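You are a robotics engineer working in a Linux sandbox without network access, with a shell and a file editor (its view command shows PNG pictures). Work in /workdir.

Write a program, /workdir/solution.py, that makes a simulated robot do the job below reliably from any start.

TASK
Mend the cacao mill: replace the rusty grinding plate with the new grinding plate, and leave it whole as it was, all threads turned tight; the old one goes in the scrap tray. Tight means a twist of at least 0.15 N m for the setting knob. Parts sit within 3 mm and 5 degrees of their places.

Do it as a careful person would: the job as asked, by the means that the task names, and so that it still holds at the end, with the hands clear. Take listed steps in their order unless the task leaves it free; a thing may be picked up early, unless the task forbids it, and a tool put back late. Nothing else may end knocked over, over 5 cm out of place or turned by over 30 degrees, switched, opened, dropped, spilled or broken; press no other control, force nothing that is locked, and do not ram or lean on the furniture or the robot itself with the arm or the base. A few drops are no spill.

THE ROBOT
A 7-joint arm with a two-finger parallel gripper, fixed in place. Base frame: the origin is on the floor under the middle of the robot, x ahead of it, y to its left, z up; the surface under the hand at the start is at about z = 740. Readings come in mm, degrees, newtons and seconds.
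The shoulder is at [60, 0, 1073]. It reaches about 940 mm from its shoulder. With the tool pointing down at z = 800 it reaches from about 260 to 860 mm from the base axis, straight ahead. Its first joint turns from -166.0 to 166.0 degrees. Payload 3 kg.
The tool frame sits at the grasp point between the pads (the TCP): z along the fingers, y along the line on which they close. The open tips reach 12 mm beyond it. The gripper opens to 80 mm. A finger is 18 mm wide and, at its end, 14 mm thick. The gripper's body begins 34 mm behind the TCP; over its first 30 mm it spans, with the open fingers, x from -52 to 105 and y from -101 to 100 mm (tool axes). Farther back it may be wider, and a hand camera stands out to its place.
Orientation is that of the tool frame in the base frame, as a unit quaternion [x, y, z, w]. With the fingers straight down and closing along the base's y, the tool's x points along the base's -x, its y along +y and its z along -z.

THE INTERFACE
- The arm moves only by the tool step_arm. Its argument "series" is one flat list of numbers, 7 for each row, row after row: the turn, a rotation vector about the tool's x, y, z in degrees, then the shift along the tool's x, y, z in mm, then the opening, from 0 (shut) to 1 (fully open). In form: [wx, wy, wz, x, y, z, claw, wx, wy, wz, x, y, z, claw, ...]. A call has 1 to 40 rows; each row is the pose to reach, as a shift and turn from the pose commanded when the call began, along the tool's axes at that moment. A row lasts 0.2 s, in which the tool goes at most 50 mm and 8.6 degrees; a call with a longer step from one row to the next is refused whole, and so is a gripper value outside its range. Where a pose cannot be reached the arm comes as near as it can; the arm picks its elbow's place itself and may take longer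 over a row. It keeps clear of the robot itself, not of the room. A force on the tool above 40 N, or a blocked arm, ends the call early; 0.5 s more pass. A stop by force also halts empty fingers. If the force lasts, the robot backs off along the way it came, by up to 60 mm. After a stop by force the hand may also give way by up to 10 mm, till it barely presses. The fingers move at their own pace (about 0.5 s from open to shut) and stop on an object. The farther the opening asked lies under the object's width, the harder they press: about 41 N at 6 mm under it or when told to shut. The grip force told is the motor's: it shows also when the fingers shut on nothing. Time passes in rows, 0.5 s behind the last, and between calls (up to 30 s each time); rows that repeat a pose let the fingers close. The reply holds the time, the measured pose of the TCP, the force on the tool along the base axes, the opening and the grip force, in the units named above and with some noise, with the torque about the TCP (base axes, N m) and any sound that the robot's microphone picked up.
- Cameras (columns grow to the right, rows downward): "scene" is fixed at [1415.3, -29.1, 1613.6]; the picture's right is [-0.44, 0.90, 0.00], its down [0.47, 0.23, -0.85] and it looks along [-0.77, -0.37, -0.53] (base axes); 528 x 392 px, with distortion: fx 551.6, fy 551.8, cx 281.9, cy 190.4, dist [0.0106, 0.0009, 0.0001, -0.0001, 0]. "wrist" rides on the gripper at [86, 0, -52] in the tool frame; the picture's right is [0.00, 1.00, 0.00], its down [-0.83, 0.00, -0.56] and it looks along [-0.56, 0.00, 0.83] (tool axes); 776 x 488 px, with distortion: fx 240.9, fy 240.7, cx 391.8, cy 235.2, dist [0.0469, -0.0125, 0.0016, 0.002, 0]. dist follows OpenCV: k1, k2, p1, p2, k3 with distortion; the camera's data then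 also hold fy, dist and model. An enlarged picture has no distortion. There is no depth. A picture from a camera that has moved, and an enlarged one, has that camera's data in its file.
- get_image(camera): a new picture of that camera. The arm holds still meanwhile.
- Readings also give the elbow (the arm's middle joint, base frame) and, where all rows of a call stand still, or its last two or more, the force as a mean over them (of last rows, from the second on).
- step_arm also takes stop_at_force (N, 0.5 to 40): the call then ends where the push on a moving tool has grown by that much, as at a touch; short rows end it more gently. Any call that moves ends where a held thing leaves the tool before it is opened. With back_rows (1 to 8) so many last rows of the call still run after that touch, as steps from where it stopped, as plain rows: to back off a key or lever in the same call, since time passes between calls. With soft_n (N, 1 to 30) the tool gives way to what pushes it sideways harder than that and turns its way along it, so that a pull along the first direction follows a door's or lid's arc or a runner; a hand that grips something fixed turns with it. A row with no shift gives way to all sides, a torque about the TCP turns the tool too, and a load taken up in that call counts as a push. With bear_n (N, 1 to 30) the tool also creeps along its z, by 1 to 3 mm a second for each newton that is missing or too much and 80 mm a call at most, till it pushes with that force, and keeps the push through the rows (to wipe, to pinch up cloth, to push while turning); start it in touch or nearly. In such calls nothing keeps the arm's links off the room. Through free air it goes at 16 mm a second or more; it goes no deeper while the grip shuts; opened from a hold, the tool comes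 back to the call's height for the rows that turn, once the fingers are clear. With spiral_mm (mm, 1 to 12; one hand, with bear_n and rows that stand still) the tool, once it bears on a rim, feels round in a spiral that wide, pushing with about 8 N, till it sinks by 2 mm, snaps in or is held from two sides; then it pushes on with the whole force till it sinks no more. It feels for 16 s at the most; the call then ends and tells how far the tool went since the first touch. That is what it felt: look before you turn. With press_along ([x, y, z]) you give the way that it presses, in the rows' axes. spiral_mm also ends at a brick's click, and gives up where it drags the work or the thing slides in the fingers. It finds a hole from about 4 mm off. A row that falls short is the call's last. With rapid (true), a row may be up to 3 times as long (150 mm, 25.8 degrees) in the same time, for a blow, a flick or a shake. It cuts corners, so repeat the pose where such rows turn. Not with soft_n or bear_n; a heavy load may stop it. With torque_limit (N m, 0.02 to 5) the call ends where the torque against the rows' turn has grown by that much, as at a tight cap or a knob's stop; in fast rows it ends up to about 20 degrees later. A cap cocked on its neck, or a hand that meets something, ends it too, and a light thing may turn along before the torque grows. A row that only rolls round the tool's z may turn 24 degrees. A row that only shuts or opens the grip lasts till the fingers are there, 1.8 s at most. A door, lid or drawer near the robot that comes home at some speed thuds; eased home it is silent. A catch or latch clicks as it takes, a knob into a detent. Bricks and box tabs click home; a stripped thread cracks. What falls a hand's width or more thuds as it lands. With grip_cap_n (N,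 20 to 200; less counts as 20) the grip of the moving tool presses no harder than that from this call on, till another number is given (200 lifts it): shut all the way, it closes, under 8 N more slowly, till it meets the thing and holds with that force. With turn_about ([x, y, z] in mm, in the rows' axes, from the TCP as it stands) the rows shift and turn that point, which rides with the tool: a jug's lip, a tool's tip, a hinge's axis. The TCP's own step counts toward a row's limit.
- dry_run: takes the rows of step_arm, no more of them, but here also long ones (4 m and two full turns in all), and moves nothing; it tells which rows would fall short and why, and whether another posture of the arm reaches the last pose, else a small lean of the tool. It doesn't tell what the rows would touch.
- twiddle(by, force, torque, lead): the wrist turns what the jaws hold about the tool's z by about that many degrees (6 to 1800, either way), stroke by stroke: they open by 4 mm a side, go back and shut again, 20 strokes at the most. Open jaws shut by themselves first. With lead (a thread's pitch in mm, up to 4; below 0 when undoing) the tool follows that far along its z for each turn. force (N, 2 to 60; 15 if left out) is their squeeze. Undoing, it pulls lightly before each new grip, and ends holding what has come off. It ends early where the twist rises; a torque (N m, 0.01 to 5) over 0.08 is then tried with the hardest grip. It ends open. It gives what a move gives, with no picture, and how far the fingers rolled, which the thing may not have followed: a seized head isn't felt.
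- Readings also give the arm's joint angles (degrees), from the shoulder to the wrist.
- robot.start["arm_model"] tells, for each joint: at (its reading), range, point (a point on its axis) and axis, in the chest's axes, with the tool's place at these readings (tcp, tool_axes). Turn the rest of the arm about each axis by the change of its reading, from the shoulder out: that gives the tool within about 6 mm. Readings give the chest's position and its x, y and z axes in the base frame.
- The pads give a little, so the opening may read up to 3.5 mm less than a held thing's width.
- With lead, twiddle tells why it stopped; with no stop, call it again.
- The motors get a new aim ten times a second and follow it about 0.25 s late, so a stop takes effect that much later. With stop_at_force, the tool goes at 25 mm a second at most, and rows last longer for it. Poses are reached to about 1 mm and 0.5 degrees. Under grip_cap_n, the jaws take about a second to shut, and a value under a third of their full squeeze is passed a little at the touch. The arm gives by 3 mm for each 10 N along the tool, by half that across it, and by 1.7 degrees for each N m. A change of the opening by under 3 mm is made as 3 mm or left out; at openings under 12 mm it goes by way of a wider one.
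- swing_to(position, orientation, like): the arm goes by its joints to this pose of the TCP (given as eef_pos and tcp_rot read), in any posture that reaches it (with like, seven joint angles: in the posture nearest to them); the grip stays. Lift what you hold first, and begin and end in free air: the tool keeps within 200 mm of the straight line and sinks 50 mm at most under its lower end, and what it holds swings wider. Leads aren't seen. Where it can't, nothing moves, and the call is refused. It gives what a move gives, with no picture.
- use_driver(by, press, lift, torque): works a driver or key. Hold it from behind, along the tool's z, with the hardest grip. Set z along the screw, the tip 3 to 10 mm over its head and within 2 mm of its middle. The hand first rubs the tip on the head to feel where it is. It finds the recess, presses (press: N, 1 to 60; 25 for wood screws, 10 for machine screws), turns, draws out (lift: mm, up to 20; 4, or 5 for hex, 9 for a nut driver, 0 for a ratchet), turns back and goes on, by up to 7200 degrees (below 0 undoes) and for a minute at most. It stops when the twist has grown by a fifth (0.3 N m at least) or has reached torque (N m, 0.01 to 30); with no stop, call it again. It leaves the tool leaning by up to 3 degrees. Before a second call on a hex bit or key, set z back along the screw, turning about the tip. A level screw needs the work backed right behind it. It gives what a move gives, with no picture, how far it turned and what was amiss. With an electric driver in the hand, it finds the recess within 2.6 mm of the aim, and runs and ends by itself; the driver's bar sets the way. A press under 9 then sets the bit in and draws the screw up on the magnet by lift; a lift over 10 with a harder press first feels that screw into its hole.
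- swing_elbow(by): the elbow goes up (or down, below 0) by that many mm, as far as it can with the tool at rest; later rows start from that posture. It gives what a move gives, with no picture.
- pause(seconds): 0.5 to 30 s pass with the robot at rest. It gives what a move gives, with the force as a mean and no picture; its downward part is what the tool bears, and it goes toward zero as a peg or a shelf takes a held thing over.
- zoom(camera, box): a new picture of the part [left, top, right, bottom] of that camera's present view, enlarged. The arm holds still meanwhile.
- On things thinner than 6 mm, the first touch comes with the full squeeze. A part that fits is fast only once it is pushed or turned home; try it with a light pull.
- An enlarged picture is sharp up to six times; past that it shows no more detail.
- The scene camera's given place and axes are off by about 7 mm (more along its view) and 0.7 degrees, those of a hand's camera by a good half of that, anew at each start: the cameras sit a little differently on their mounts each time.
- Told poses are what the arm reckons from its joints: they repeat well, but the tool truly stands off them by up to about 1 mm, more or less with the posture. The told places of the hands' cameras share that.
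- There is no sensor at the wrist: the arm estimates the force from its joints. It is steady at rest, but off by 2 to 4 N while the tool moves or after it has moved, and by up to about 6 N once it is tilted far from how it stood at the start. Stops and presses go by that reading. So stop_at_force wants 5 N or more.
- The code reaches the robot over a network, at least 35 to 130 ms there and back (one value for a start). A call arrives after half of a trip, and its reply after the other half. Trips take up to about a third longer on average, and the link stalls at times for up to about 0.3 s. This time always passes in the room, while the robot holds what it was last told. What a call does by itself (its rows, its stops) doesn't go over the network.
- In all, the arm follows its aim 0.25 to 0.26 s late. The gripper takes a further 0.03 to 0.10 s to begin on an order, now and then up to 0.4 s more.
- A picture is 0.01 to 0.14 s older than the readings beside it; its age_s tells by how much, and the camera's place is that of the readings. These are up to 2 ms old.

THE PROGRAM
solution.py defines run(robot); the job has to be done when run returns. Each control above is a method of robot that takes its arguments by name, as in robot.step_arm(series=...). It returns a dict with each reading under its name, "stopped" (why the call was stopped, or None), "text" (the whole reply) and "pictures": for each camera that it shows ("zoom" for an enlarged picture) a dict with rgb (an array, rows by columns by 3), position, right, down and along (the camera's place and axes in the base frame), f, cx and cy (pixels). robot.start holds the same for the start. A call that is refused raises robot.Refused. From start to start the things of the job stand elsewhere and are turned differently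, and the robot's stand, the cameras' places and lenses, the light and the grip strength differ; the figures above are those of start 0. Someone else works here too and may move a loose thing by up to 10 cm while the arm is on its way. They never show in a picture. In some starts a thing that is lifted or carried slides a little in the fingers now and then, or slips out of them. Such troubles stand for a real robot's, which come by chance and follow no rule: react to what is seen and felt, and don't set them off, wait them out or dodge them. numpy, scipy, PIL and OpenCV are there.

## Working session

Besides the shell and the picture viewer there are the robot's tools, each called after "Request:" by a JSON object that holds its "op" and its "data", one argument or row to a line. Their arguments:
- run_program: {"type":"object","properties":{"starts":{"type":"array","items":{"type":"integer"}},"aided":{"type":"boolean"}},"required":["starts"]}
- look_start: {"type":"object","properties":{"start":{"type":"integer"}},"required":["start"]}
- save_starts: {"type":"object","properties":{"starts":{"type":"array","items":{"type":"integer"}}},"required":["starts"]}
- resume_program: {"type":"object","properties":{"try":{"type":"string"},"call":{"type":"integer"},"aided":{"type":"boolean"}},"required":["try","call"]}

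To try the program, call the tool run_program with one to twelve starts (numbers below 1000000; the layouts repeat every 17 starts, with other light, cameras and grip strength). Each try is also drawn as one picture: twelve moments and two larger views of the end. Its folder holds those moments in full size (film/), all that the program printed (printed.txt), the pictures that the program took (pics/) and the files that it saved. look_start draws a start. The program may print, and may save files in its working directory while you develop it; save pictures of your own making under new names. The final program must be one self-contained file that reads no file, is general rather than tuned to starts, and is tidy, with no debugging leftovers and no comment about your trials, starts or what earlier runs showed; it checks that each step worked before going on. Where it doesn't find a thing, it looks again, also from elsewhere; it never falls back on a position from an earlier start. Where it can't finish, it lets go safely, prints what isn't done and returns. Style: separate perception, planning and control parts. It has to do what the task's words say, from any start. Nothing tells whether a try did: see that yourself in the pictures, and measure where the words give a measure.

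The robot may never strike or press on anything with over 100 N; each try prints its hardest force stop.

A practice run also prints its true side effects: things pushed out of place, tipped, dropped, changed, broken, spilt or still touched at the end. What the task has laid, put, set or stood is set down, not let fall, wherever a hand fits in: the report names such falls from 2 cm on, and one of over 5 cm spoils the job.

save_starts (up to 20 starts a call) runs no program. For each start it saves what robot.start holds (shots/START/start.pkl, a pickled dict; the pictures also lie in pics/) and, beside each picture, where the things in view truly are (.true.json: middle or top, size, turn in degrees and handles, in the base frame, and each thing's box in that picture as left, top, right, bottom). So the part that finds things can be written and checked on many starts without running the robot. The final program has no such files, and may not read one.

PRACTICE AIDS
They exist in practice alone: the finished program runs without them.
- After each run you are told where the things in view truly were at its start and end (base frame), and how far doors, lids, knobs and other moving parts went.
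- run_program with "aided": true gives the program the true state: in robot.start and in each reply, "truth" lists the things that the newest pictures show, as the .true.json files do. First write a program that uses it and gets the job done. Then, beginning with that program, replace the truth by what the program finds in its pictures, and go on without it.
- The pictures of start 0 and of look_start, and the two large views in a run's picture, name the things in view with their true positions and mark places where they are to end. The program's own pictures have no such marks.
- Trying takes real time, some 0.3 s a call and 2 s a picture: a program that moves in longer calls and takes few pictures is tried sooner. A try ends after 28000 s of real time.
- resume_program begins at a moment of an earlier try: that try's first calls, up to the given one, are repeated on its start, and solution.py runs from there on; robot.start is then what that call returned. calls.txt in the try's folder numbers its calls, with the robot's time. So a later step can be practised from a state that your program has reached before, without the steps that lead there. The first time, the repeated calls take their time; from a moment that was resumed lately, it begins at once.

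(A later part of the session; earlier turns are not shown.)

```bash
cd /workdir && cat dev/src/20_perception.py
```

```text
# =============================================================================================
# Perception
# =============================================================================================

class View:
    """A picture with its camera.  `mount` corrects the place that is told for the camera."""

    def __init__(self, picture, mount=Pose(), near=(), cast=(0, 0)):
        axes = np.column_stack([picture["right"], picture["down"], picture["along"]])
        self.camera = Pose(picture["position"], Rotation.from_matrix(axes).as_matrix()) @ mount
        self.focal = np.array([picture["f"], picture.get("fy", picture["f"])])
        self.centre = np.array([picture["cx"], picture["cy"]])
        self.distortion = np.array(picture.get("dist", np.zeros(5)), float)
        self.rgb = picture["rgb"]
        self.size = np.array(self.rgb.shape[1::-1])
        self.near = list(near)      # solids of the hand that are in the way
        self.cast = cast            # the camera's tint, to be taken off the hues

    def pixels(self, local):
        """Where points, given in the camera's frame, appear."""
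        x, y = np.moveaxis(local[..., :2] / np.maximum(local[..., 2:], 1e-3), -1, 0)
        k1, k2, p1, p2, _ = self.distortion
        r2 = np.minimum(x * x + y * y, 4.0)
        bulge = 1 + k1 * r2 + k2 * r2 * r2
        bent = [x * bulge + 2 * p1 * x * y + p2 * (r2 + 2 * x * x),
                y * bulge + 2 * p2 * x * y + p1 * (r2 + 2 * y * y)]
        return np.stack(bent, axis=-1) * self.focal + self.centre

    def project(self, points):
        return self.pixels(self.camera.inverse() @ points)

    def holds(self, pixels, border=2):
        return ((pixels > border) & (pixels < self.size - 1 - border)).all(axis=-1)

    def hides(self, points, solids):
        """Which points have one of the solids between them and the camera."""
        sight = unit(self.camera.p - points)
        steps = points[:, None] + np.linspace(0, 14.5, 60)[:, None] ** 2 * sight[:, None]
        hidden = np.zeros(len(points), bool)
        for solid in solids:
            hidden |= solid.distance(steps).min(axis=1) < -0.05
        return hidden

    def colours(self, points):
        """The tones at rows of points, and whether each point is in sight."""
        local = self.camera.inverse() @ points
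        pixels = self.pixels(local)
        shown = self.holds(pixels) & (local[..., 2] > 25) & (self.sample(self.shaded, pixels) == 0)
        return self.sample(self.tones, pixels) - np.float32([0, *self.cast]), shown

    def hue(self, points):
        """The usual hue at the points that are in sight."""
        tones, shown = self.colours(points[None])
        return np.median(tones[shown if shown.any() else ~shown][:, 1:], axis=0)

    @staticmethod
    def sample(image, pixels):
        pixels = pixels.astype(np.float32)
        return cv2.remap(image, pixels[..., 0], pixels[..., 1], cv2.INTER_LINEAR,
                         borderMode=cv2.BORDER_REPLICATE)

    def shaded(self):
        """A mask of what the hand hides."""
        mask = np.zeros(self.rgb.shape[:2], np.uint8)
        for solid in self.near:
            local = self.camera.inverse() @ solid.corners()
            pixels = local[:, :2] / np.maximum(local[:, 2:], 3) * self.focal + self.centre
            cv2.fillConvexPoly(mask, cv2.convexHull(pixels.round().astype(np.int32)), 1)
        return mask

    def tones(self):
        """Lightness and two hues, as logarithms, so that shade leaves the hues alone."""
        logs = cv2.GaussianBlur(np.log(self.rgb.astype(np.float32) + 15), (0, 0), 1.1)
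        return logs @ np.float32([[1 / 3, 1, 0], [1 / 3, -1, -1], [1 / 3, 0, 1]])

    def slopes(self):
        weighted = self.tones * np.float32([1.0, 1.8, 1.5])
        return [cv2.Sobel(weighted, -1, *order, scale=1 / 8) for order in ((1, 0), (0, 1))]


class Trace:
    """The picture's edges that run beside the expected outline of a thing."""

    PEAKS = 5

    def __init__(self, view, thing, local, others, reach):
        """`local` is the thing's pose in the camera's frame; `reach` how far to look, in mm."""
        pose = view.camera @ local
        points, tangents = thing.outline(local.inverse().p)
        solids = [solid.placed(pose) for solid in thing.solids] + list(others) + view.near
        seen = view.holds(view.pixels(local @ points)) & ((local @ points)[:, 2] > 25)
        seen[seen] = ~view.hides(pose @ points[seen], solids)
        self.view, self.points, tangents = view, points[seen], tangents[seen]
        self.base = view.pixels(local @ self.points)
        along = unit(view.pixels(local @ (self.points + 0.1 * tangents)) - self.base)
        self.normals = along[:, ::-1] * [1, -1]
        self.scale = view.focal[0] / (local @ self.points)[:, 2]
        self.peaks = self.strengths = np.zeros((0, self.PEAKS))
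        if seen.any():
            self.find_peaks(along, reach)

    def find_peaks(self, along, reach):
        half = math.ceil(reach * self.scale.max()) + 5
        steps = np.arange(-half, half + 1.0)
        across = self.base[:, None] + steps[:, None] * self.normals[:, None]
        by_x, by_y = (sum(self.view.sample(slope, across + side * along[:, None])
                          for side in (-2, 0, 2)) / 3 for slope in self.view.slopes)
        rise, run = (np.linalg.norm(by_x * way[:, None, :1] + by_y * way[:, None, 1:], axis=-1)
                     for way in (self.normals, along))
        sharp = rise - cv2.morphologyEx(rise, cv2.MORPH_OPEN, np.ones((1, 11), np.uint8))
        left, middle, right = rise[:, :-2], rise[:, 1:-1], rise[:, 2:]
        strength = np.maximum(sharp - run - 0.004, 0)[:, 1:-1] * (middle > left) * (middle >= right)
        place = steps[1:-1] + 0.5 * (right - left) / np.maximum(2 * middle - left - right, 1e-6)
        best = np.argsort(-strength, axis=1)[:, :self.PEAKS]
        strength = np.take_along_axis(strength, best, axis=1)
        self.peaks = np.take_along_axis(place, best, axis=1) / self.scale[:, None]
        self.strengths = strength / (strength + 0.02)

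    def offsets(self, local):
        """How far each outline point moves across the outline, in mm, for another pose."""
        moved = self.view.pixels(local @ self.points) - self.base
        return (moved * self.normals).sum(axis=1) / self.scale


class Fit:
    """Finds the unknowns that lay the outlines of things on the edges in the pictures.

    A sighting is (view, thing, other solids, place), where place(unknowns) gives the thing's
    pose in the camera's frame.  `spread` tells how far each unknown may be from `first`.
    """

    def __init__(self, sightings, spread, first=None, reach=None):
        self.sightings, self.spread = sightings, np.maximum(spread, 0.01)
        self.unknowns = np.zeros(len(spread)) if first is None else np.array(first, float)
        self.support = 0.0
        if reach and self.trace(reach):
            self.search(reach)
        for width in (0.9, 0.4):
            if self.trace(4 * width + 1):
                change, self.support = self.refine(np.zeros(len(spread)), (1.5 * width, width))
                self.unknowns = self.unknowns + change

    def trace(self, reach):
        traces, slopes = [], []
        for view, thing, others, place in self.sightings:
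            trace = Trace(view, thing, place(self.unknowns), others, reach)
            traces.append(trace)
            slopes.append(np.column_stack([trace.offsets(place(self.unknowns + step)) / 0.05
                                           for step in 0.05 * np.eye(len(self.spread))]))
        self.slopes = np.vstack(slopes)
        self.peaks = np.vstack([trace.peaks for trace in traces])
        self.strengths = np.vstack([trace.strengths for trace in traces])
        self.pixel = np.concatenate([1 / trace.scale for trace in traces])[:, None]
        return len(self.peaks) >= 20

    def agreement(self, changes, width):
        """For each change, outline point and peak: how well the peak agrees."""
        miss = self.peaks - (changes @ self.slopes.T)[..., None]
        return self.strengths * np.exp(-0.5 * miss ** 2 / (width ** 2 + 0.5 * self.pixel ** 2)), miss

    def search(self, reach):
        """Tries changes all over the spread, and follows the best few home."""
        changes = np.random.default_rng(0).uniform(-1, 1, (1500, len(self.spread))) * self.spread
        changes[:300] *= np.linspace(0, 1, 300)[:, None]
        width = max(0.6, reach / 10)
        scores = np.concatenate([self.agreement(part, width)[0].max(axis=2).mean(axis=1)
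                                 for part in np.split(changes, 15)])
        homes = [self.refine(changes[k], (width, 0.7 * width, 0.5)) for k in np.argsort(-scores)[:12]]
        self.unknowns = self.unknowns + max(homes, key=lambda home: home[1])[0]

    def refine(self, change, widths):
        prior = np.diag(1 / self.spread ** 2)
        for width in np.repeat(widths, 4):
            agreement, miss = self.agreement(change, width)
            shares = agreement ** 2
            pull = (shares * miss).sum(axis=1) / (shares.sum(axis=1) + 1e-12)
            weighted = self.slopes.T * agreement.max(axis=1) * 0.3 / (width ** 2 + self.pixel[:, 0] ** 2)
            change = change + np.linalg.solve(weighted @ self.slopes + prior,
                                              weighted @ pull - prior @ (self.unknowns + change))
        return change, float(self.agreement(change, 0.45)[0].max(axis=1).mean())


def refit(view, thing, pose, spread, others=(), reach=None):
    """The pose near `pose` that suits the picture best, and the share of its outline seen."""
    back = view.camera.inverse()
    fit = Fit([(view, thing, others, lambda x: back @ pose.nudged(x))], spread, reach=reach)
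    return pose.nudged(fit.unknowns), fit.support


def best(fits):
    return max(fits, key=lambda fit: fit[1], default=(None, 0.0))


def likeness(view, marks, centres, yaw):
    """How well the colours suit the marks, for a level thing at each of the centres."""
    total = np.zeros(len(centres))
    for hue, inside, outside in marks:
        tones, shown = view.colours(centres[:, None] + np.vstack([inside, outside]) @ turn("z", -yaw))
        off = np.linalg.norm(tones[..., -len(hue):] - hue, axis=-1)
        off = np.where(shown, off, np.median(off, axis=1, keepdims=True))
        has, lacks = np.sort(off[:, :len(inside)]), np.sort(off[:, len(inside):])
        contrast = lacks[:, :len(outside) * 3 // 4].mean(axis=1) - has[:, len(inside) // 4:].mean(axis=1)
        total += contrast * (shown.mean(axis=1) > 0.5)
    return total


def spot(view, marks, centres, yaws=(0,), count=4, allowed=None):
    """The likeliest level poses among the centres and yaws, each with its likeness."""
    centres = centres[view.holds(view.project(centres), -60)]
    if len(centres) == 0:
        return []
    scores = np.array([likeness(view, marks, centres, yaw) * (allowed(centres, yaw) if allowed else 1)
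                       for yaw in yaws])
    turns, scores = scores.argmax(axis=0), scores.max(axis=0)
    found = []
    while len(found) < count and scores.max() > 0:
        k = int(scores.argmax())
        found.append((Pose.level(centres[k], yaws[turns[k]]), float(scores[k])))
        scores[np.linalg.norm(centres - centres[k], axis=1) < 25] = 0
    return found


def spot_mill(view, centres):
    """The rough pose of the whole mill, by its green stand and red knob, or None."""
    lift = KNOB.seat * UP
    marks = STAND.marks + [(hue, has + lift, lacks + lift) for hue, has, lacks in KNOB.marks]
    pose, score = best(spot(view, marks, centres, range(0, 90, 10), count=1))
    return pose if score > 0.45 else None


def spot_leaflet(view, mill, before=None):
    """The pose of the leaflet that stands facing the mill, or None."""
    def faces_mill(centres, yaw):
        across, ahead, _ = ((mill.p - centres) @ turn("z", yaw)).T
        return (ahead > 100) & (np.abs(across) < 300)

    centres = grid(mill.p - BOARD_THICKNESS * UP, 480, 15)
    guesses = spot(view, LEAFLET.marks, centres, range(0, 360, 10), allowed=faces_mill)
    guesses += [(Pose.level(before.p, before.yaw), 0)] if before else []
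    pose, support = best(refit(view, LEAFLET, guess, (30, 30, 1, 2, 0, 10), reach=45) for guess, _ in guesses)
    return pose if support > 0.38 else None


def colour_cast(view, mill):
    return view.hue(mill @ dots(square(95, 0), count=60)) + view.cast - WOOD


def is_wood(view, points, tolerance):
    tones, shown = view.colours(points)
    return shown & (np.linalg.norm(tones[..., 1:] - WOOD, axis=-1) < tolerance), shown


def board_edges(views, mill, step=4):
    """The edges of the patch of bare wood that the mill stands on."""
    ticks = np.arange(-600, 601, step)
    points = mill @ np.dstack([*np.meshgrid(ticks, ticks), np.zeros((len(ticks),) * 2)])
    wood = np.any([is_wood(view, points, 0.07)[0] for view in views], axis=0).astype(np.uint8)
    _, patches = cv2.connectedComponents(cv2.morphologyEx(wood, cv2.MORPH_OPEN, np.ones((7, 7), np.uint8)))
    beside = patches[(patches > 0) & (np.linalg.norm(points - mill.p, axis=-1) < 150)]
    if len(beside) == 0:
        raise Trouble("the work board is not in sight")
    return ConvexHull(points[patches == np.bincount(beside).argmax()][:, :2]).equations


def calibrate(views, mill, others):
    """The hand camera's true mount and the stand's pose, from views of it from all round."""
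    rows, shifts = [], []
    for view in views:
        pose, support = refit(view, STAND, mill, (14, 14, 14, 0, 0, 3), others, reach=20)
        rows.append(support ** 2 * np.c_[-view.camera.R, np.eye(3)[:, :2]])
        shifts.append(support ** 2 * (pose.p - mill.p))
    rough = np.linalg.lstsq(np.vstack(rows), np.concatenate(shifts), rcond=None)[0]
    mill = mill.shifted([*rough[3:], 0])

    def stand(x):
        return mill.nudged([*x[6:9], 0, 0, x[9]])

    sightings = [(view, STAND, others, lambda x, told=view.camera: told.nudged(x[:6]).inverse() @ stand(x))
                 for view in views]
    fit = Fit(sightings, [5, 5, 5, 0.6, 0.6, 0.6, 10, 10, 1, 3], first=[*rough[:3]] + [0] * 7)
    return Pose().nudged(fit.unknowns[:6]), stand(fit.unknowns), fit.support


def hand_solids(tool, opening):
    """The fingers and the gripper's body, as far as they block the hand camera's sight."""
    solids = [Box((-30, -101, -100), (22, 101, -33), tool)]
    for side in (-1, 1):
        finger = tool @ Pose((0, side * opening / 2, 0), np.diag([1, side, 1]))
        solids += [Box((-10, -1, -12), (11, 16, 13), finger), Box((-12, 5, -22), (12, 28, 0), finger),
                   Box((-12, 14, -40), (14, 45, -15), finger)]
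    return solids


class Eyes:
    """Takes pictures with the hand's camera and finds things in them."""

    SURE = 0.45

    def __init__(self, robot, arm, bench):
        self.robot, self.arm, self.bench = robot, arm, bench
        self.lens = View(robot.start["pictures"]["wrist"])
        self.told = arm.pose.inverse() @ self.lens.camera
        self.mount, self.cast = Pose(), (0, 0)

    def view(self, picture, with_load=True):
        arm = self.arm
        near = hand_solids(arm.pose, arm.opening)
        if arm.held and with_load:
            near += arm.held.placed(arm.pose @ arm.hold)
        return View(picture, self.mount, near, self.cast)

    def scene(self):
        return View(self.robot.get_image(camera="scene")["pictures"]["scene"])

    def wide(self):
        return self.view(self.robot.get_image(camera="wrist")["pictures"]["wrist"])

    def close(self, thing, pose, slack):
        """An enlarged picture of the thing at the pose, with `slack` mm to spare round it."""
        corners = Box(thing.bounds[0] - slack, thing.bounds[1] + slack, pose).corners()
        camera = self.arm.pose @ self.told @ self.mount
        size = self.lens.size
        pixels = np.clip(self.lens.pixels(camera.inverse() @ corners), 0, size)
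        half = size / 2 * np.clip((np.ptp(pixels, axis=0) / size).max() * 0.9, 1 / 6, 0.98)
        middle = np.clip((pixels.min(axis=0) + pixels.max(axis=0)) / 2, half, size - half)
        reply = self.robot.zoom(camera="wrist", box=[int(v) for v in (*(middle - half), *(middle + half))])
        return self.view(reply["pictures"]["zoom"], with_load=thing is not self.arm.held)

    def measure(self, thing, guesses, slack, any_turn=False):
        """The thing's pose, if it is within about `slack` mm of one of the guesses; else None."""
        view = self.close(thing, guesses[0], slack)
        others = self.bench.obstacles(ignore=(RUNNER if thing is HOPPER else thing,))
        fits = []
        for guess in guesses:
            rock = 5 if guess.tilt > 8 else 0
            rise = 0 if thing is STAND else 4 if rock or len(guesses) > 1 else 1
            spread = (slack, slack, rise, rock, 4 if thing is CRANK else rock, 7 * bool(thing.symmetry))
            fits.append(refit(view, thing, guess, spread, others, reach=1.6 * slack))
        pose, support = best(fits)
        if any_turn and thing in (*PLATES, RUNNER):
            pose, support = best(refit(view, thing, pose.nudged((0, 0, 0, 0, 0, yaw)), (1, 1, 1, 0, 0, 8), others)
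                                 for yaw in range(-40, 41, 10))
        if thing in PLATES and (view.hue(pose @ thing.marks[0][1])[0] > 0.15) != (thing is OLD_PLATE):
            return None
        return pose if support > (0.35 if thing in (TRAY, STAND) else self.SURE) else None

    def confirm(self, thing, slack=6, any_turn=False):
        """Measures a thing where it is believed to be.  Tells whether it is there."""
        pose = self.measure(thing, [self.bench.where[thing]], slack, any_turn)
        if pose:
            self.bench.note(thing, pose)
        return pose is not None

    def search(self, thing, near, radius):
        """Looks for a thing on the spindle and round `near`.  Tells whether it is found."""
        bench, view = self.bench, self.wide()
        yaws = range(0, round(thing.symmetry), 10) if thing in (STAND, TRAY, CRANK) else (0,)
        centres = grid(np.r_[near[:2], bench.level], radius, max(5, radius / 70, thing.bounds[1, 1] / 8))
        centres = centres[bench.margins(centres).min(axis=1) > -120]
        others = bench.obstacles(ignore=(thing, *bench.mill) if thing is STAND else (thing,))
        guesses = [guess for guess, _ in spot(view, thing.marks, centres, yaws, count=12)
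                   if not view.hides(guess.p[None] + 15 * UP, others)[0]][:4]
        if thing.seat and apart(near, bench.where[STAND].p) < 60:
            axis = bench.where[STAND].p + (thing.seat + 5) * UP
            guesses.insert(0, best(spot(view, thing.marks, axis[None], yaws))[0] or Pose(axis))
        before = bench.where.get(thing, Pose()).yaw
        for guess in guesses:
            yaw = before + (wrap(guess.yaw - before, thing.symmetry) if len(yaws) > 1 else 0)
            pose = self.measure(thing, bench.rests(thing, Pose.level(guess.p, yaw)), 12, any_turn=True)
            if pose:
                bench.note(thing, pose)
                return True
        return False

    def held_part(self):
        """How the held part sits in the fingers now, or None if it can't be made out."""
        part, hold, tool = self.arm.held, self.arm.hold, self.arm.pose
        view = self.close(part, tool @ hold, 8)
        back, others = (self.told @ self.mount).inverse(), self.bench.obstacles()

        def slid(x):
            return Pose().nudged((*x[:3], 0, x[3], 0)) @ hold.nudged((0, 0, 0, 0, 0, x[4]))

        straight, pitched = (Fit([(view, part, others, lambda x: back @ slid(x))],
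                                 (6, 1.5, 6, pitch, 3 * (part in PLATES)), reach=12) for pitch in (0, 14))
        fit = pitched if pitched.support > straight.support + 0.04 else straight
        return slid(fit.unknowns * (1, 0, 1, 1, 1)) if fit.support > self.SURE else None

    def is_bare(self, part, pose):
        """Whether the board is free where the part is to stand."""
        points = np.vstack([grid(pose @ (x, y, 0), radius + 15, 5) for x, y, radius in part.footprint])
        view = self.wide()
        wood, shown = is_wood(view, points[None], 0.15)
        shown &= ~view.hides(points, self.bench.obstacles()) & (self.bench.margins(points).min(axis=-1) > 6)
        return (shown & ~wood).sum() <= 0.1 * shown.sum()
```

```bash
cd /workdir && cat dev/src/30_planning.py dev/src/40_control.py
```

```text
# =============================================================================================
# Planning
# =============================================================================================

class Kinematics:
    """The arm's joints, from the robot's own model, and balls that cover its links."""

    HAND_LENGTH = 260.0

    def __init__(self, start):
        model = start["arm_model"]
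        origin, axes = np.array(start["chest position"]), np.array(start["chest axes"])
        self.at = np.array(model["at"], float)
        self.low, self.high = np.array(model["range"], float).T
        self.points = origin + np.array(model["point"]) @ axes
        self.axes = unit(np.array(model["axis"]) @ axes)
        self.tool = Pose(start["eef_pos"], Rotation.from_quat(start["tcp_rot"]).as_matrix())
        self.shoulder = self.points[0]
        elbow, wrist, flange = self.points[3], self.points[5], self.points[6]
        hinge, forearm, pitch, spin = self.axes[3:]
        balls = [(3, elbow + side * hinge, 62) for side in (-40, 40)]
        balls += [(4, wrist - back * forearm, 58) for back in (200, 260, 320)]
        balls += [(4, wrist - back * forearm + side * pitch, 45)
                  for back in (0, 60, 120) for side in (-60, 0, 60)]
        balls += [(5, wrist, 55)] + [(5, flange - back * spin, 56) for back in (50, 100, 130)]
        self.ball_links = [link for link, _, _ in balls]
        self.ball_centres = np.array([centre for _, centre, _ in balls])
        self.ball_radii = np.array([radius for _, _, radius in balls], float)

    def motions(self, joints):
        """How each link has moved from the model's posture, for rows of joint angles."""
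        R, p = np.tile(np.eye(3), (len(joints), 1, 1)), np.zeros((len(joints), 3))
        links = []
        for point, axis, change in zip(self.points, self.axes, np.radians(joints - self.at).T):
            step = Rotation.from_rotvec(change[:, None] * axis).as_matrix()
            p = p + np.einsum("nij,nj->ni", R, point - step @ point)
            R = R @ step
            links.append((R, p))
        return links

    def balls(self, joints):
        links = self.motions(joints)
        return np.stack([links[k][0] @ centre + links[k][1]
                         for k, centre in zip(self.ball_links, self.ball_centres)], axis=1)

    def bearing(self, point):
        return azimuth(point - self.shoulder)

    def middle_yaw(self, point):
        """The tool's yaw at a point, with the last joint in the middle of its travel."""
        return self.bearing(point) - (self.low[6] + self.high[6]) / 2

    def wound_yaw(self, pose):
        """The tool's yaw, counted within the travel of the last joint."""
        middle = self.middle_yaw(pose.p)
        return middle + wrap(pose.hand_angles[0] - middle)

    def solve(self, poses):
        """Elbow-up joint angles for the poses, and whether each one is reached."""
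        wrists = np.array([pose @ (0, 0, -self.HAND_LENGTH) for pose in poses])
        angles = np.array([pose.hand_angles for pose in poses])
        joints = np.tile([0.0, 25, 0, 100, 0, 55, 0], (len(poses), 1))
        joints[:, 0] = [self.bearing(pose.p) for pose in poses]
        joints[:, 6] = joints[:, 0] - [self.wound_yaw(pose) for pose in poses]
        rest = np.array([0, 0, 0.3, 0, 0.08, 0, 0])
        for share in np.clip(np.linspace(-0.2, 2.0, 26), 0, 1):
            axes = turn("ZYX", angles * [1, -share, share]) @ turn("y", 180)
            goal = wrists + self.HAND_LENGTH * axes[:, :, 2]
            links = self.motions(joints)
            R, p = links[-1]
            tcp = R @ self.tool.p + p
            twist = Rotation.from_matrix(axes @ (R @ self.tool.R).transpose(0, 2, 1)).as_rotvec()
            error = np.hstack([(goal - tcp) / 300, twist])
            jacobian = np.zeros((len(poses), 6, 7))
            for k, (R, p) in enumerate(links):
                axis = R @ self.axes[k]
                jacobian[:, :3, k] = np.cross(axis, tcp - (R @ self.points[k] + p)) / 300
                jacobian[:, 3:, k] = axis
            across = jacobian.transpose(0, 2, 1)
            inverse = across @ np.linalg.inv(jacobian @ across + 1e-3 * np.eye(6))
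            drift = -rest * np.radians(joints)
            error_left = error - np.einsum("nij,nj->ni", jacobian, drift)
            step = drift + np.einsum("nij,nj->ni", inverse, error_left)
            step /= np.maximum(1, np.abs(step).max(axis=1, keepdims=True) / 0.4)
            joints = np.clip(joints + np.degrees(step), self.low, self.high)
        return joints, np.linalg.norm(error, axis=1) < 0.012

    def strain(self, joints):
        """A cost for postures near a joint's end, a stretched elbow or a straight wrist."""
        room = np.minimum(joints - self.low, self.high - joints).min(axis=1)
        cost = (np.maximum(0, 35 - room) / 15) ** 2
        cost += (np.maximum(0, 65 - joints[:, 3]) / 20) ** 2
        cost += (np.maximum(0, 28 - np.hypot(joints[:, 5], 0.25 * joints[:, 4])) / 10) ** 2
        cost += (joints[:, 2] / 50) ** 2 + (joints[:, 4] / 120) ** 2
        return np.where((room < 8) | (joints[:, 3] < 36), np.inf, cost)


def hand_balls(opening):
    """Balls (x, y, z, radius in the tool frame) that cover the gripper and its camera."""
    balls = [(0, y, z, r) for y in range(-84, 85, 21) for z, r in ((-54, 21), (-78, 25), (-102, 30))]
    balls += [(-43, y, z, 12) for y in (-14, 0, 14) for z in (-54, -74)]
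    balls += [(92, 0, -66, 21), (58, 0, -83, 12)]
    for side in (-1, 1):
        balls += [(0, side * (opening / 2 + 5), 2, 12), (0, side * (opening / 2 + 14), -20, 14)]
    return np.array(balls, float)


def clearance(centres, radii, obstacles):
    """The least gap between balls (rows of them, one row for a pose) and the obstacles."""
    gap = np.full(centres.shape[:-1], 1e3)
    for obstacle in obstacles:
        gap = np.minimum(gap, obstacle.distance(centres) - radii)
    return gap.min(axis=-1)


class Planner:
    """Chooses grips, viewpoints, parking places and routes that are in reach and clear."""

    HAND_GAP, ARM_GAP, ROUTE_GAP = 3.0, 20.0, 22.0

    def __init__(self, kinematics, bench):
        self.kinematics, self.bench = kinematics, bench

    def hand_gaps(self, poses, balls, obstacles):
        centres = np.array([pose @ balls[:, :3] for pose in poses])
        return clearance(centres, balls[:, 3], obstacles)

    def arm_gaps(self, joints):
        balls = self.kinematics.balls(joints)
        return clearance(balls, self.kinematics.ball_radii, self.bench.obstacles())

    def costs(self, options, opening=80.0, ignore=()):
        """The cost of each option, a list of tool poses that all have to be taken."""
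        poses = [pose for option in options for pose in option]
        joints, reached = self.kinematics.solve(poses)
        hand = self.hand_gaps(poses, hand_balls(opening), self.bench.obstacles(ignore))
        arm = self.arm_gaps(joints)
        cost = self.kinematics.strain(joints)
        cost += 20 / np.clip(hand, 1, 40) + (np.maximum(0, 45 - arm) / 12) ** 2
        cost[~reached | (hand < self.HAND_GAP) | (arm < self.ARM_GAP)] = np.inf
        ends = np.cumsum([len(option) for option in options])
        return np.array([part.max() for part in np.split(cost, ends[:-1])])

    @staticmethod
    def cheapest(costs, what):
        if not np.isfinite(costs).any():
            raise Trouble(f"no clear way to {what}")
        return int(np.argmin(costs))

    def effort(self, poses, others):
        """A small cost for turning the hand from each pose to its counterpart."""
        yaw = self.kinematics.wound_yaw
        return np.array([abs(yaw(a) - yaw(b)) / 180 for a, b in zip(poses, others)])

    def viewpoints(self, point, distance, count, now, used=(), leans=(-40, -20, 0, 15), facing=None):
        """Tool poses that show `point` clear of the fingers, each from another side."""
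        poses = []
        for yaw, lean, aside in itertools.product(range(0, 360, 15), leans, (0, 14)):
            R = Pose.hand((0, 0, 0), yaw, lean).R
            sight = turn("y", -4 - aside) @ (0, 0, 1)
            poses.append(Pose(point - R @ (CAMERA_AT + distance * sight), R))
        costs = self.costs([[pose] for pose in poses]) + 0.3 * self.effort(poses, [now] * len(poses))
        costs[self.hand_gaps(poses, hand_balls(80), self.bench.obstacles()) < 30] = np.inf
        if facing is not None:
            costs += [abs(wrap(pose.hand_angles[0] - facing)) / 30 for pose in poses]
        chosen = []
        for _ in range(count):
            repeats = [sum(3 * math.exp(-(pose.angle_to(other) / 70) ** 2) for other in (*used, *chosen))
                       for pose in poses]
            chosen.append(poses[self.cheapest(costs + repeats, "look")])
        return sorted(chosen, key=self.kinematics.wound_yaw)

    def handling(self, part, places, hands, opening=None):
        """The cost of each hand pose that takes up, or lets go of, the part at its place."""
        bench = self.bench
        ignore = bench.mill if bench.on_spindle(places[0]) else []
        options = [[hand, hand.raised(bench.headroom(part, place))] for place, hand in zip(places, hands)]
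        return self.costs(options, opening or part.opening, ignore=[part, *ignore])

    def grip(self, part, now, seats=()):
        """The best grip on an upright part, which also suits one of the seats; or None."""
        at = self.bench.where[part]
        if at.tilt > 8:
            return None
        hands = [Pose.hand(at @ (0, 0, part.grip_height + (part is RUNNER) * 0.1 * abs(lean)), at.yaw + yaw, lean)
                 for yaw in part.grip_yaws for lean in part.leans]
        costs = self.handling(part, [at] * len(hands), hands) + 0.3 * self.effort(hands, [now] * len(hands))
        costs += [abs(hand.hand_angles[1] - part.leans[0]) / 15 for hand in hands]
        if part is CRANK:
            costs[1] += 1
        later = []
        for seat in seats:
            fitting = [seat @ at.inverse() @ hand for hand in hands]
            later.append(self.handling(part, [seat] * len(hands), fitting) + self.effort(hands, fitting))
        costs += np.min(later, axis=0) if later else 0
        limit = np.inf if self.bench.on_spindle(at) or part is not NEW_PLATE else 12
        return hands[int(costs.argmin())] if costs.min() < limit else None

    def any_grip(self, part):
        """A grip that serves to lay a tilted or awkwardly placed part down afresh."""
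        at = self.bench.where[part]
        axis = at.R[:, 2]
        yaws = at.yaw + np.array(part.grip_yaws)
        if at.tilt > 4 and len(yaws) > 4:
            yaws = azimuth(axis) + np.array([0, 180])
        hands = [Pose.hand(at @ (0, 0, part.grip_height - 2 * (part in PLATES)), yaw, lean)
                 for yaw in yaws for lean in range(-40, 31, 10)]
        costs = self.handling(part, [at] * len(hands), hands, part.opening - 6)
        costs += [10 * (1 + hand.R[:, 2] @ axis) for hand in hands]
        return hands[self.cheapest(costs, f"take the {part.name}")]

    def parking(self, part, now, hold, taken=()):
        """A free place on the board for the held part, out of the way of the work."""
        bench, at = self.bench, now @ hold
        centres = grid(bench.where[STAND].p, 440, 20)
        obstacles = bench.obstacles() + [Drum(55, 0, 20, pose=pose) for pose in (*taken, bench.where[TRAY])]
        busy = [TRAY, NEW_PLATE] + [STAND] * (part in (RUNNER, *PLATES))
        crowding = sum((np.maximum(0, (200 if part is RUNNER else 150)
                                   - np.linalg.norm(centres - bench.where[thing].p, axis=1)) / 40) ** 2
                       for thing in busy if thing in bench.where)
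        reach = np.linalg.norm((centres - self.kinematics.shoulder)[:, :2], axis=1)
        feet, radii = np.array(part.footprint) * (1, 1, 0), np.array(part.footprint)[:, 2]
        options = []
        for spin in (0, 45, -45, 90, -90) if part in (CRANK, *PLATES) or at.tilt > 8 else (0,):
            points = centres[:, None] + feet @ turn("z", -at.yaw - spin)
            edge = (bench.margins(points).min(axis=-1) - radii).min(axis=1)
            gap = clearance(points + 5 * UP, radii, obstacles)
            costs = crowding + np.linalg.norm((centres - at.p)[:, :2], axis=1) / 150 + abs(spin) / 180
            costs += (np.maximum(0, 70 - gap) / 25) ** 2 + (np.maximum(0, 50 - edge) / 20) ** 2
            free = (edge > 15) & (gap > 20) & (reach > 330) & (reach < 830)
            options += [(cost, Pose.level(centre, at.yaw + spin)) for cost, centre in zip(costs[free], centres[free])]
        options = sorted(options, key=lambda option: option[0])[:400]
        if not options:
            raise Trouble(f"no free place for the {part.name}")
        costs, places = zip(*options)
        costs = costs + self.handling(part, places, [place @ hold.inverse() for place in places])
        return places[self.cheapest(costs, f"set the {part.name} down")]

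    def tray_place(self, part, now, hold, opening):
        tray = self.bench.where[TRAY]
        places = [Pose.level(tray @ (x, y, TRAY_FLOOR), yaw) for yaw in range(0, 360, 10)
                  for x in (-16, 0, 16) for y in (-16, 0, 16)]
        hands = [place @ hold.inverse() for place in places]
        costs = self.handling(part, places, hands, opening) + self.effort(hands, [now] * len(hands))
        costs += [apart(place.p, tray.p) / 20 for place in places]
        return places[int(costs.argmin())] if np.isfinite(costs).any() else None

    def seat(self, part, now, hold):
        """The seat that the held part can best be brought to, or None."""
        seats = self.bench.seats(part)
        hands = [seat @ hold.inverse() for seat in seats]
        costs = self.handling(part, seats, hands) + self.effort(hands, [now] * len(hands))
        return seats[int(costs.argmin())] if np.isfinite(costs).any() else None

    def route(self, start, start_yaw, goal, balls):
        """Tool poses along the shortest clear way: up, across (round a corner if need be), down."""
        first = np.r_[start.p, start_yaw, start.hand_angles[1:]]
        last = np.r_[goal.p, self.kinematics.wound_yaw(goal), goal.hand_angles[1:]]
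        obstacles = self.bench.obstacles() + [self.bench.table]
        end_gaps = np.minimum(self.hand_gaps([start, goal], balls, obstacles) - 2, 10)
        least_bend = min(50, self.kinematics.solve([start, goal])[0][:, 3].min() - 3)

        @functools.cache
        def clear(a, b):
            steps = np.linspace(a, b, 2 + int(self.rows(np.subtract(b, a)) * 2))
            poses = [Pose.hand(step[:3], *step[3:]) for step in steps]
            wanted = self.ROUTE_GAP
            for end, gap in zip((first, last), end_gaps):
                away = np.hypot(*(steps - end)[:, :2].T) + np.abs(steps - end)[:, 3:].sum(axis=1)
                wanted = np.minimum(wanted, gap + 0.15 * away)
            if (self.hand_gaps(poses, balls, obstacles) < wanted).any():
                return False
            joints, reached = self.kinematics.solve(poses[::-2])
            smooth = np.abs(np.diff(joints, axis=0)).max(initial=0) < 30
            return (smooth and reached.all() and joints[:, 3].min() > least_bend
                    and self.arm_gaps(joints).min() > self.ARM_GAP)

        up = np.r_[UP, 0, 0, 0]
        middle = (first + last) / 2
        outward = np.r_[heading(self.kinematics.bearing(middle[:3])), 0, 0, 0]
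        corners = [[]] + [[middle * [1, 1, 1, 1, lean, 1] + rise * up + out * outward]
                          for rise in (0, 60, 120, 200, 300) for out in (0, -70, -150, 70)
                          for lean in (1, 0)]
        lifts = (0, 20, 45, 80, 120, 170, 230)
        ways = [np.array([first, first + rise * up, *corner, last + fall * up, last])
                for corner in corners for rise in lifts for fall in lifts]
        ways.sort(key=lambda way: sum(map(self.rows, np.diff(way, axis=0))) + 4 * len(way))
        for way in ways:
            legs = [(tuple(a), tuple(b)) for a, b in zip(way, way[1:]) if (a != b).any()]
            if all(clear(a, b) for a, b in legs):
                return [pose for a, b in legs for pose in self.leg(np.array(a), np.array(b))]
        raise Trouble("no clear route")

    @staticmethod
    def rows(change):
        """How many rows a change of (x, y, z, yaw, lean, roll) takes at travelling speed."""
        return max(np.linalg.norm(change[:3]) / 28, np.abs(change[3:]).sum() / 7.5)

    def leg(self, first, last):
        """Poses from one (x, y, z, yaw, lean, roll) to another, easing in and out."""
        count = math.ceil(self.rows(last - first)) + 2
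        steps = np.minimum(np.minimum(np.arange(count) + 0.5, np.arange(count)[::-1] + 0.5), 2)
        shares = np.cumsum(steps) / steps.sum()
        return [Pose.hand(at[:3], *at[3:]) for at in first + shares[:, None] * (last - first)]


# =============================================================================================
# Control
# =============================================================================================

class Arm:
    """Moves the tool and works the fingers, and keeps the newest readings."""

    FULL_OPENING = 80.0
    TOUCH = 5.0

    def __init__(self, robot):
        self.robot = robot
        self.claw = 1.0
        self.held = self.hold = None    # the part in the fingers, and its pose in the tool frame
        self.read(robot.start)
        self.aim = self.pose

    def read(self, reply):
        self.pose = Pose(reply["eef_pos"], Rotation.from_quat(reply["tcp_rot"]).as_matrix())
        self.joints = np.array(reply["joint angles"], float)
        self.force = np.array(reply.get("mean force") or reply["ft_force"], float)
        self.opening = reply["opening"]
        self.stopped = reply["stopped"]
        if self.held and self.opening < self.held.width - 8:
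            part, self.held, self.aim = self.held, None, self.pose
            raise Slipped(part, self.pose @ self.hold)

    def follow(self, poses, **options):
        """Runs through the poses, one for a row.  Tells whether the last one was reached."""
        poses = list(poses)
        while poses:
            back, series, count = self.aim.inverse(), [], 0
            for pose in poses[:40]:
                row = back @ pose
                twist = Rotation.from_matrix(row.R).as_rotvec(degrees=True)
                if np.linalg.norm(twist) > 120:
                    break
                series += [*twist, *row.p, self.claw]
                count += 1
            self.read(self.robot.step_arm(series=[float(v) for v in series], **options))
            self.aim, poses = poses[count - 1], poses[count:]
            if self.stopped or np.linalg.norm(self.aim.p - self.pose.p) > 8:
                self.aim = self.pose
                return False
            if np.linalg.norm(self.force) < 7 and not options:
                self.aim = self.between(self.aim, self.pose, 0.3)
        return True

    @staticmethod
    def between(a, b, share):
        twist = Rotation.from_matrix(a.R.T @ b.R).as_rotvec()
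        return Pose(a.p + share * (b.p - a.p), a.R @ Rotation.from_rotvec(share * twist).as_matrix())

    def line(self, goal, step=12.0, **options):
        """A straight move, `step` mm for a row."""
        count = max(1, math.ceil(np.linalg.norm(goal.p - self.aim.p) / step),
                    math.ceil(self.aim.angle_to(goal) / 5))
        poses = [self.between(self.aim, goal, (k + 1) / count) for k in range(count)]
        return self.follow(poses + [goal], **options)

    def settle(self, goal, within=0.45):
        """Trims the aim till the measured pose is at the goal."""
        self.line(goal)
        for _ in range(4):
            if np.linalg.norm(goal.p - self.pose.p) < within and goal.angle_to(self.pose) < 0.3:
                break
            self.line(goal)

    def feel(self, goal, step=2.0, force=TOUCH):
        """Moves toward the goal till something is in the way.  Tells whether it got there."""
        for _ in range(8):
            before = self.pose.p
            if self.line(goal, step, stop_at_force=force):
                return True
            if np.linalg.norm(self.pose.p - before) < 1.0:
                break
        return False

    def spiral(self, width, force=8.0):
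        """Presses straight down and feels round for a hole."""
        along = [float(v) for v in self.aim.R.T @ -UP]
        self.follow([self.aim] * 10, bear_n=force, spiral_mm=width, press_along=along)
        self.aim = self.pose

    def roll(self, by):
        """Turns the upright hand about its own axis, anticlockwise as seen from above."""
        count = math.ceil(abs(by) / 20) + 1
        poses = [self.aim.nudged((0, 0, 0, 0, 0, -by * (k + 1) / count)) for k in range(count)]
        self.follow(poses + poses[-1:])

    def jaws(self, opening):
        """Opens the fingers that wide, which lets go of what they held."""
        self.held = None
        self.claw = float(np.clip(opening / self.FULL_OPENING, 0, 1))
        self.follow([self.aim] * 4)

    def shut(self):
        self.claw = 0.0
        self.follow([self.aim] * 4)

    def twiddle(self, **options):
        """Turns what is between the fingers, stroke by stroke.  Tells why it ended early."""
        reply = self.robot.twiddle(**options)
        self.read(reply)
        self.aim = self.pose
        self.claw = 0.0 if reply["finger_force"] > 5 else self.opening / self.FULL_OPENING
        return self.stopped or ""
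```

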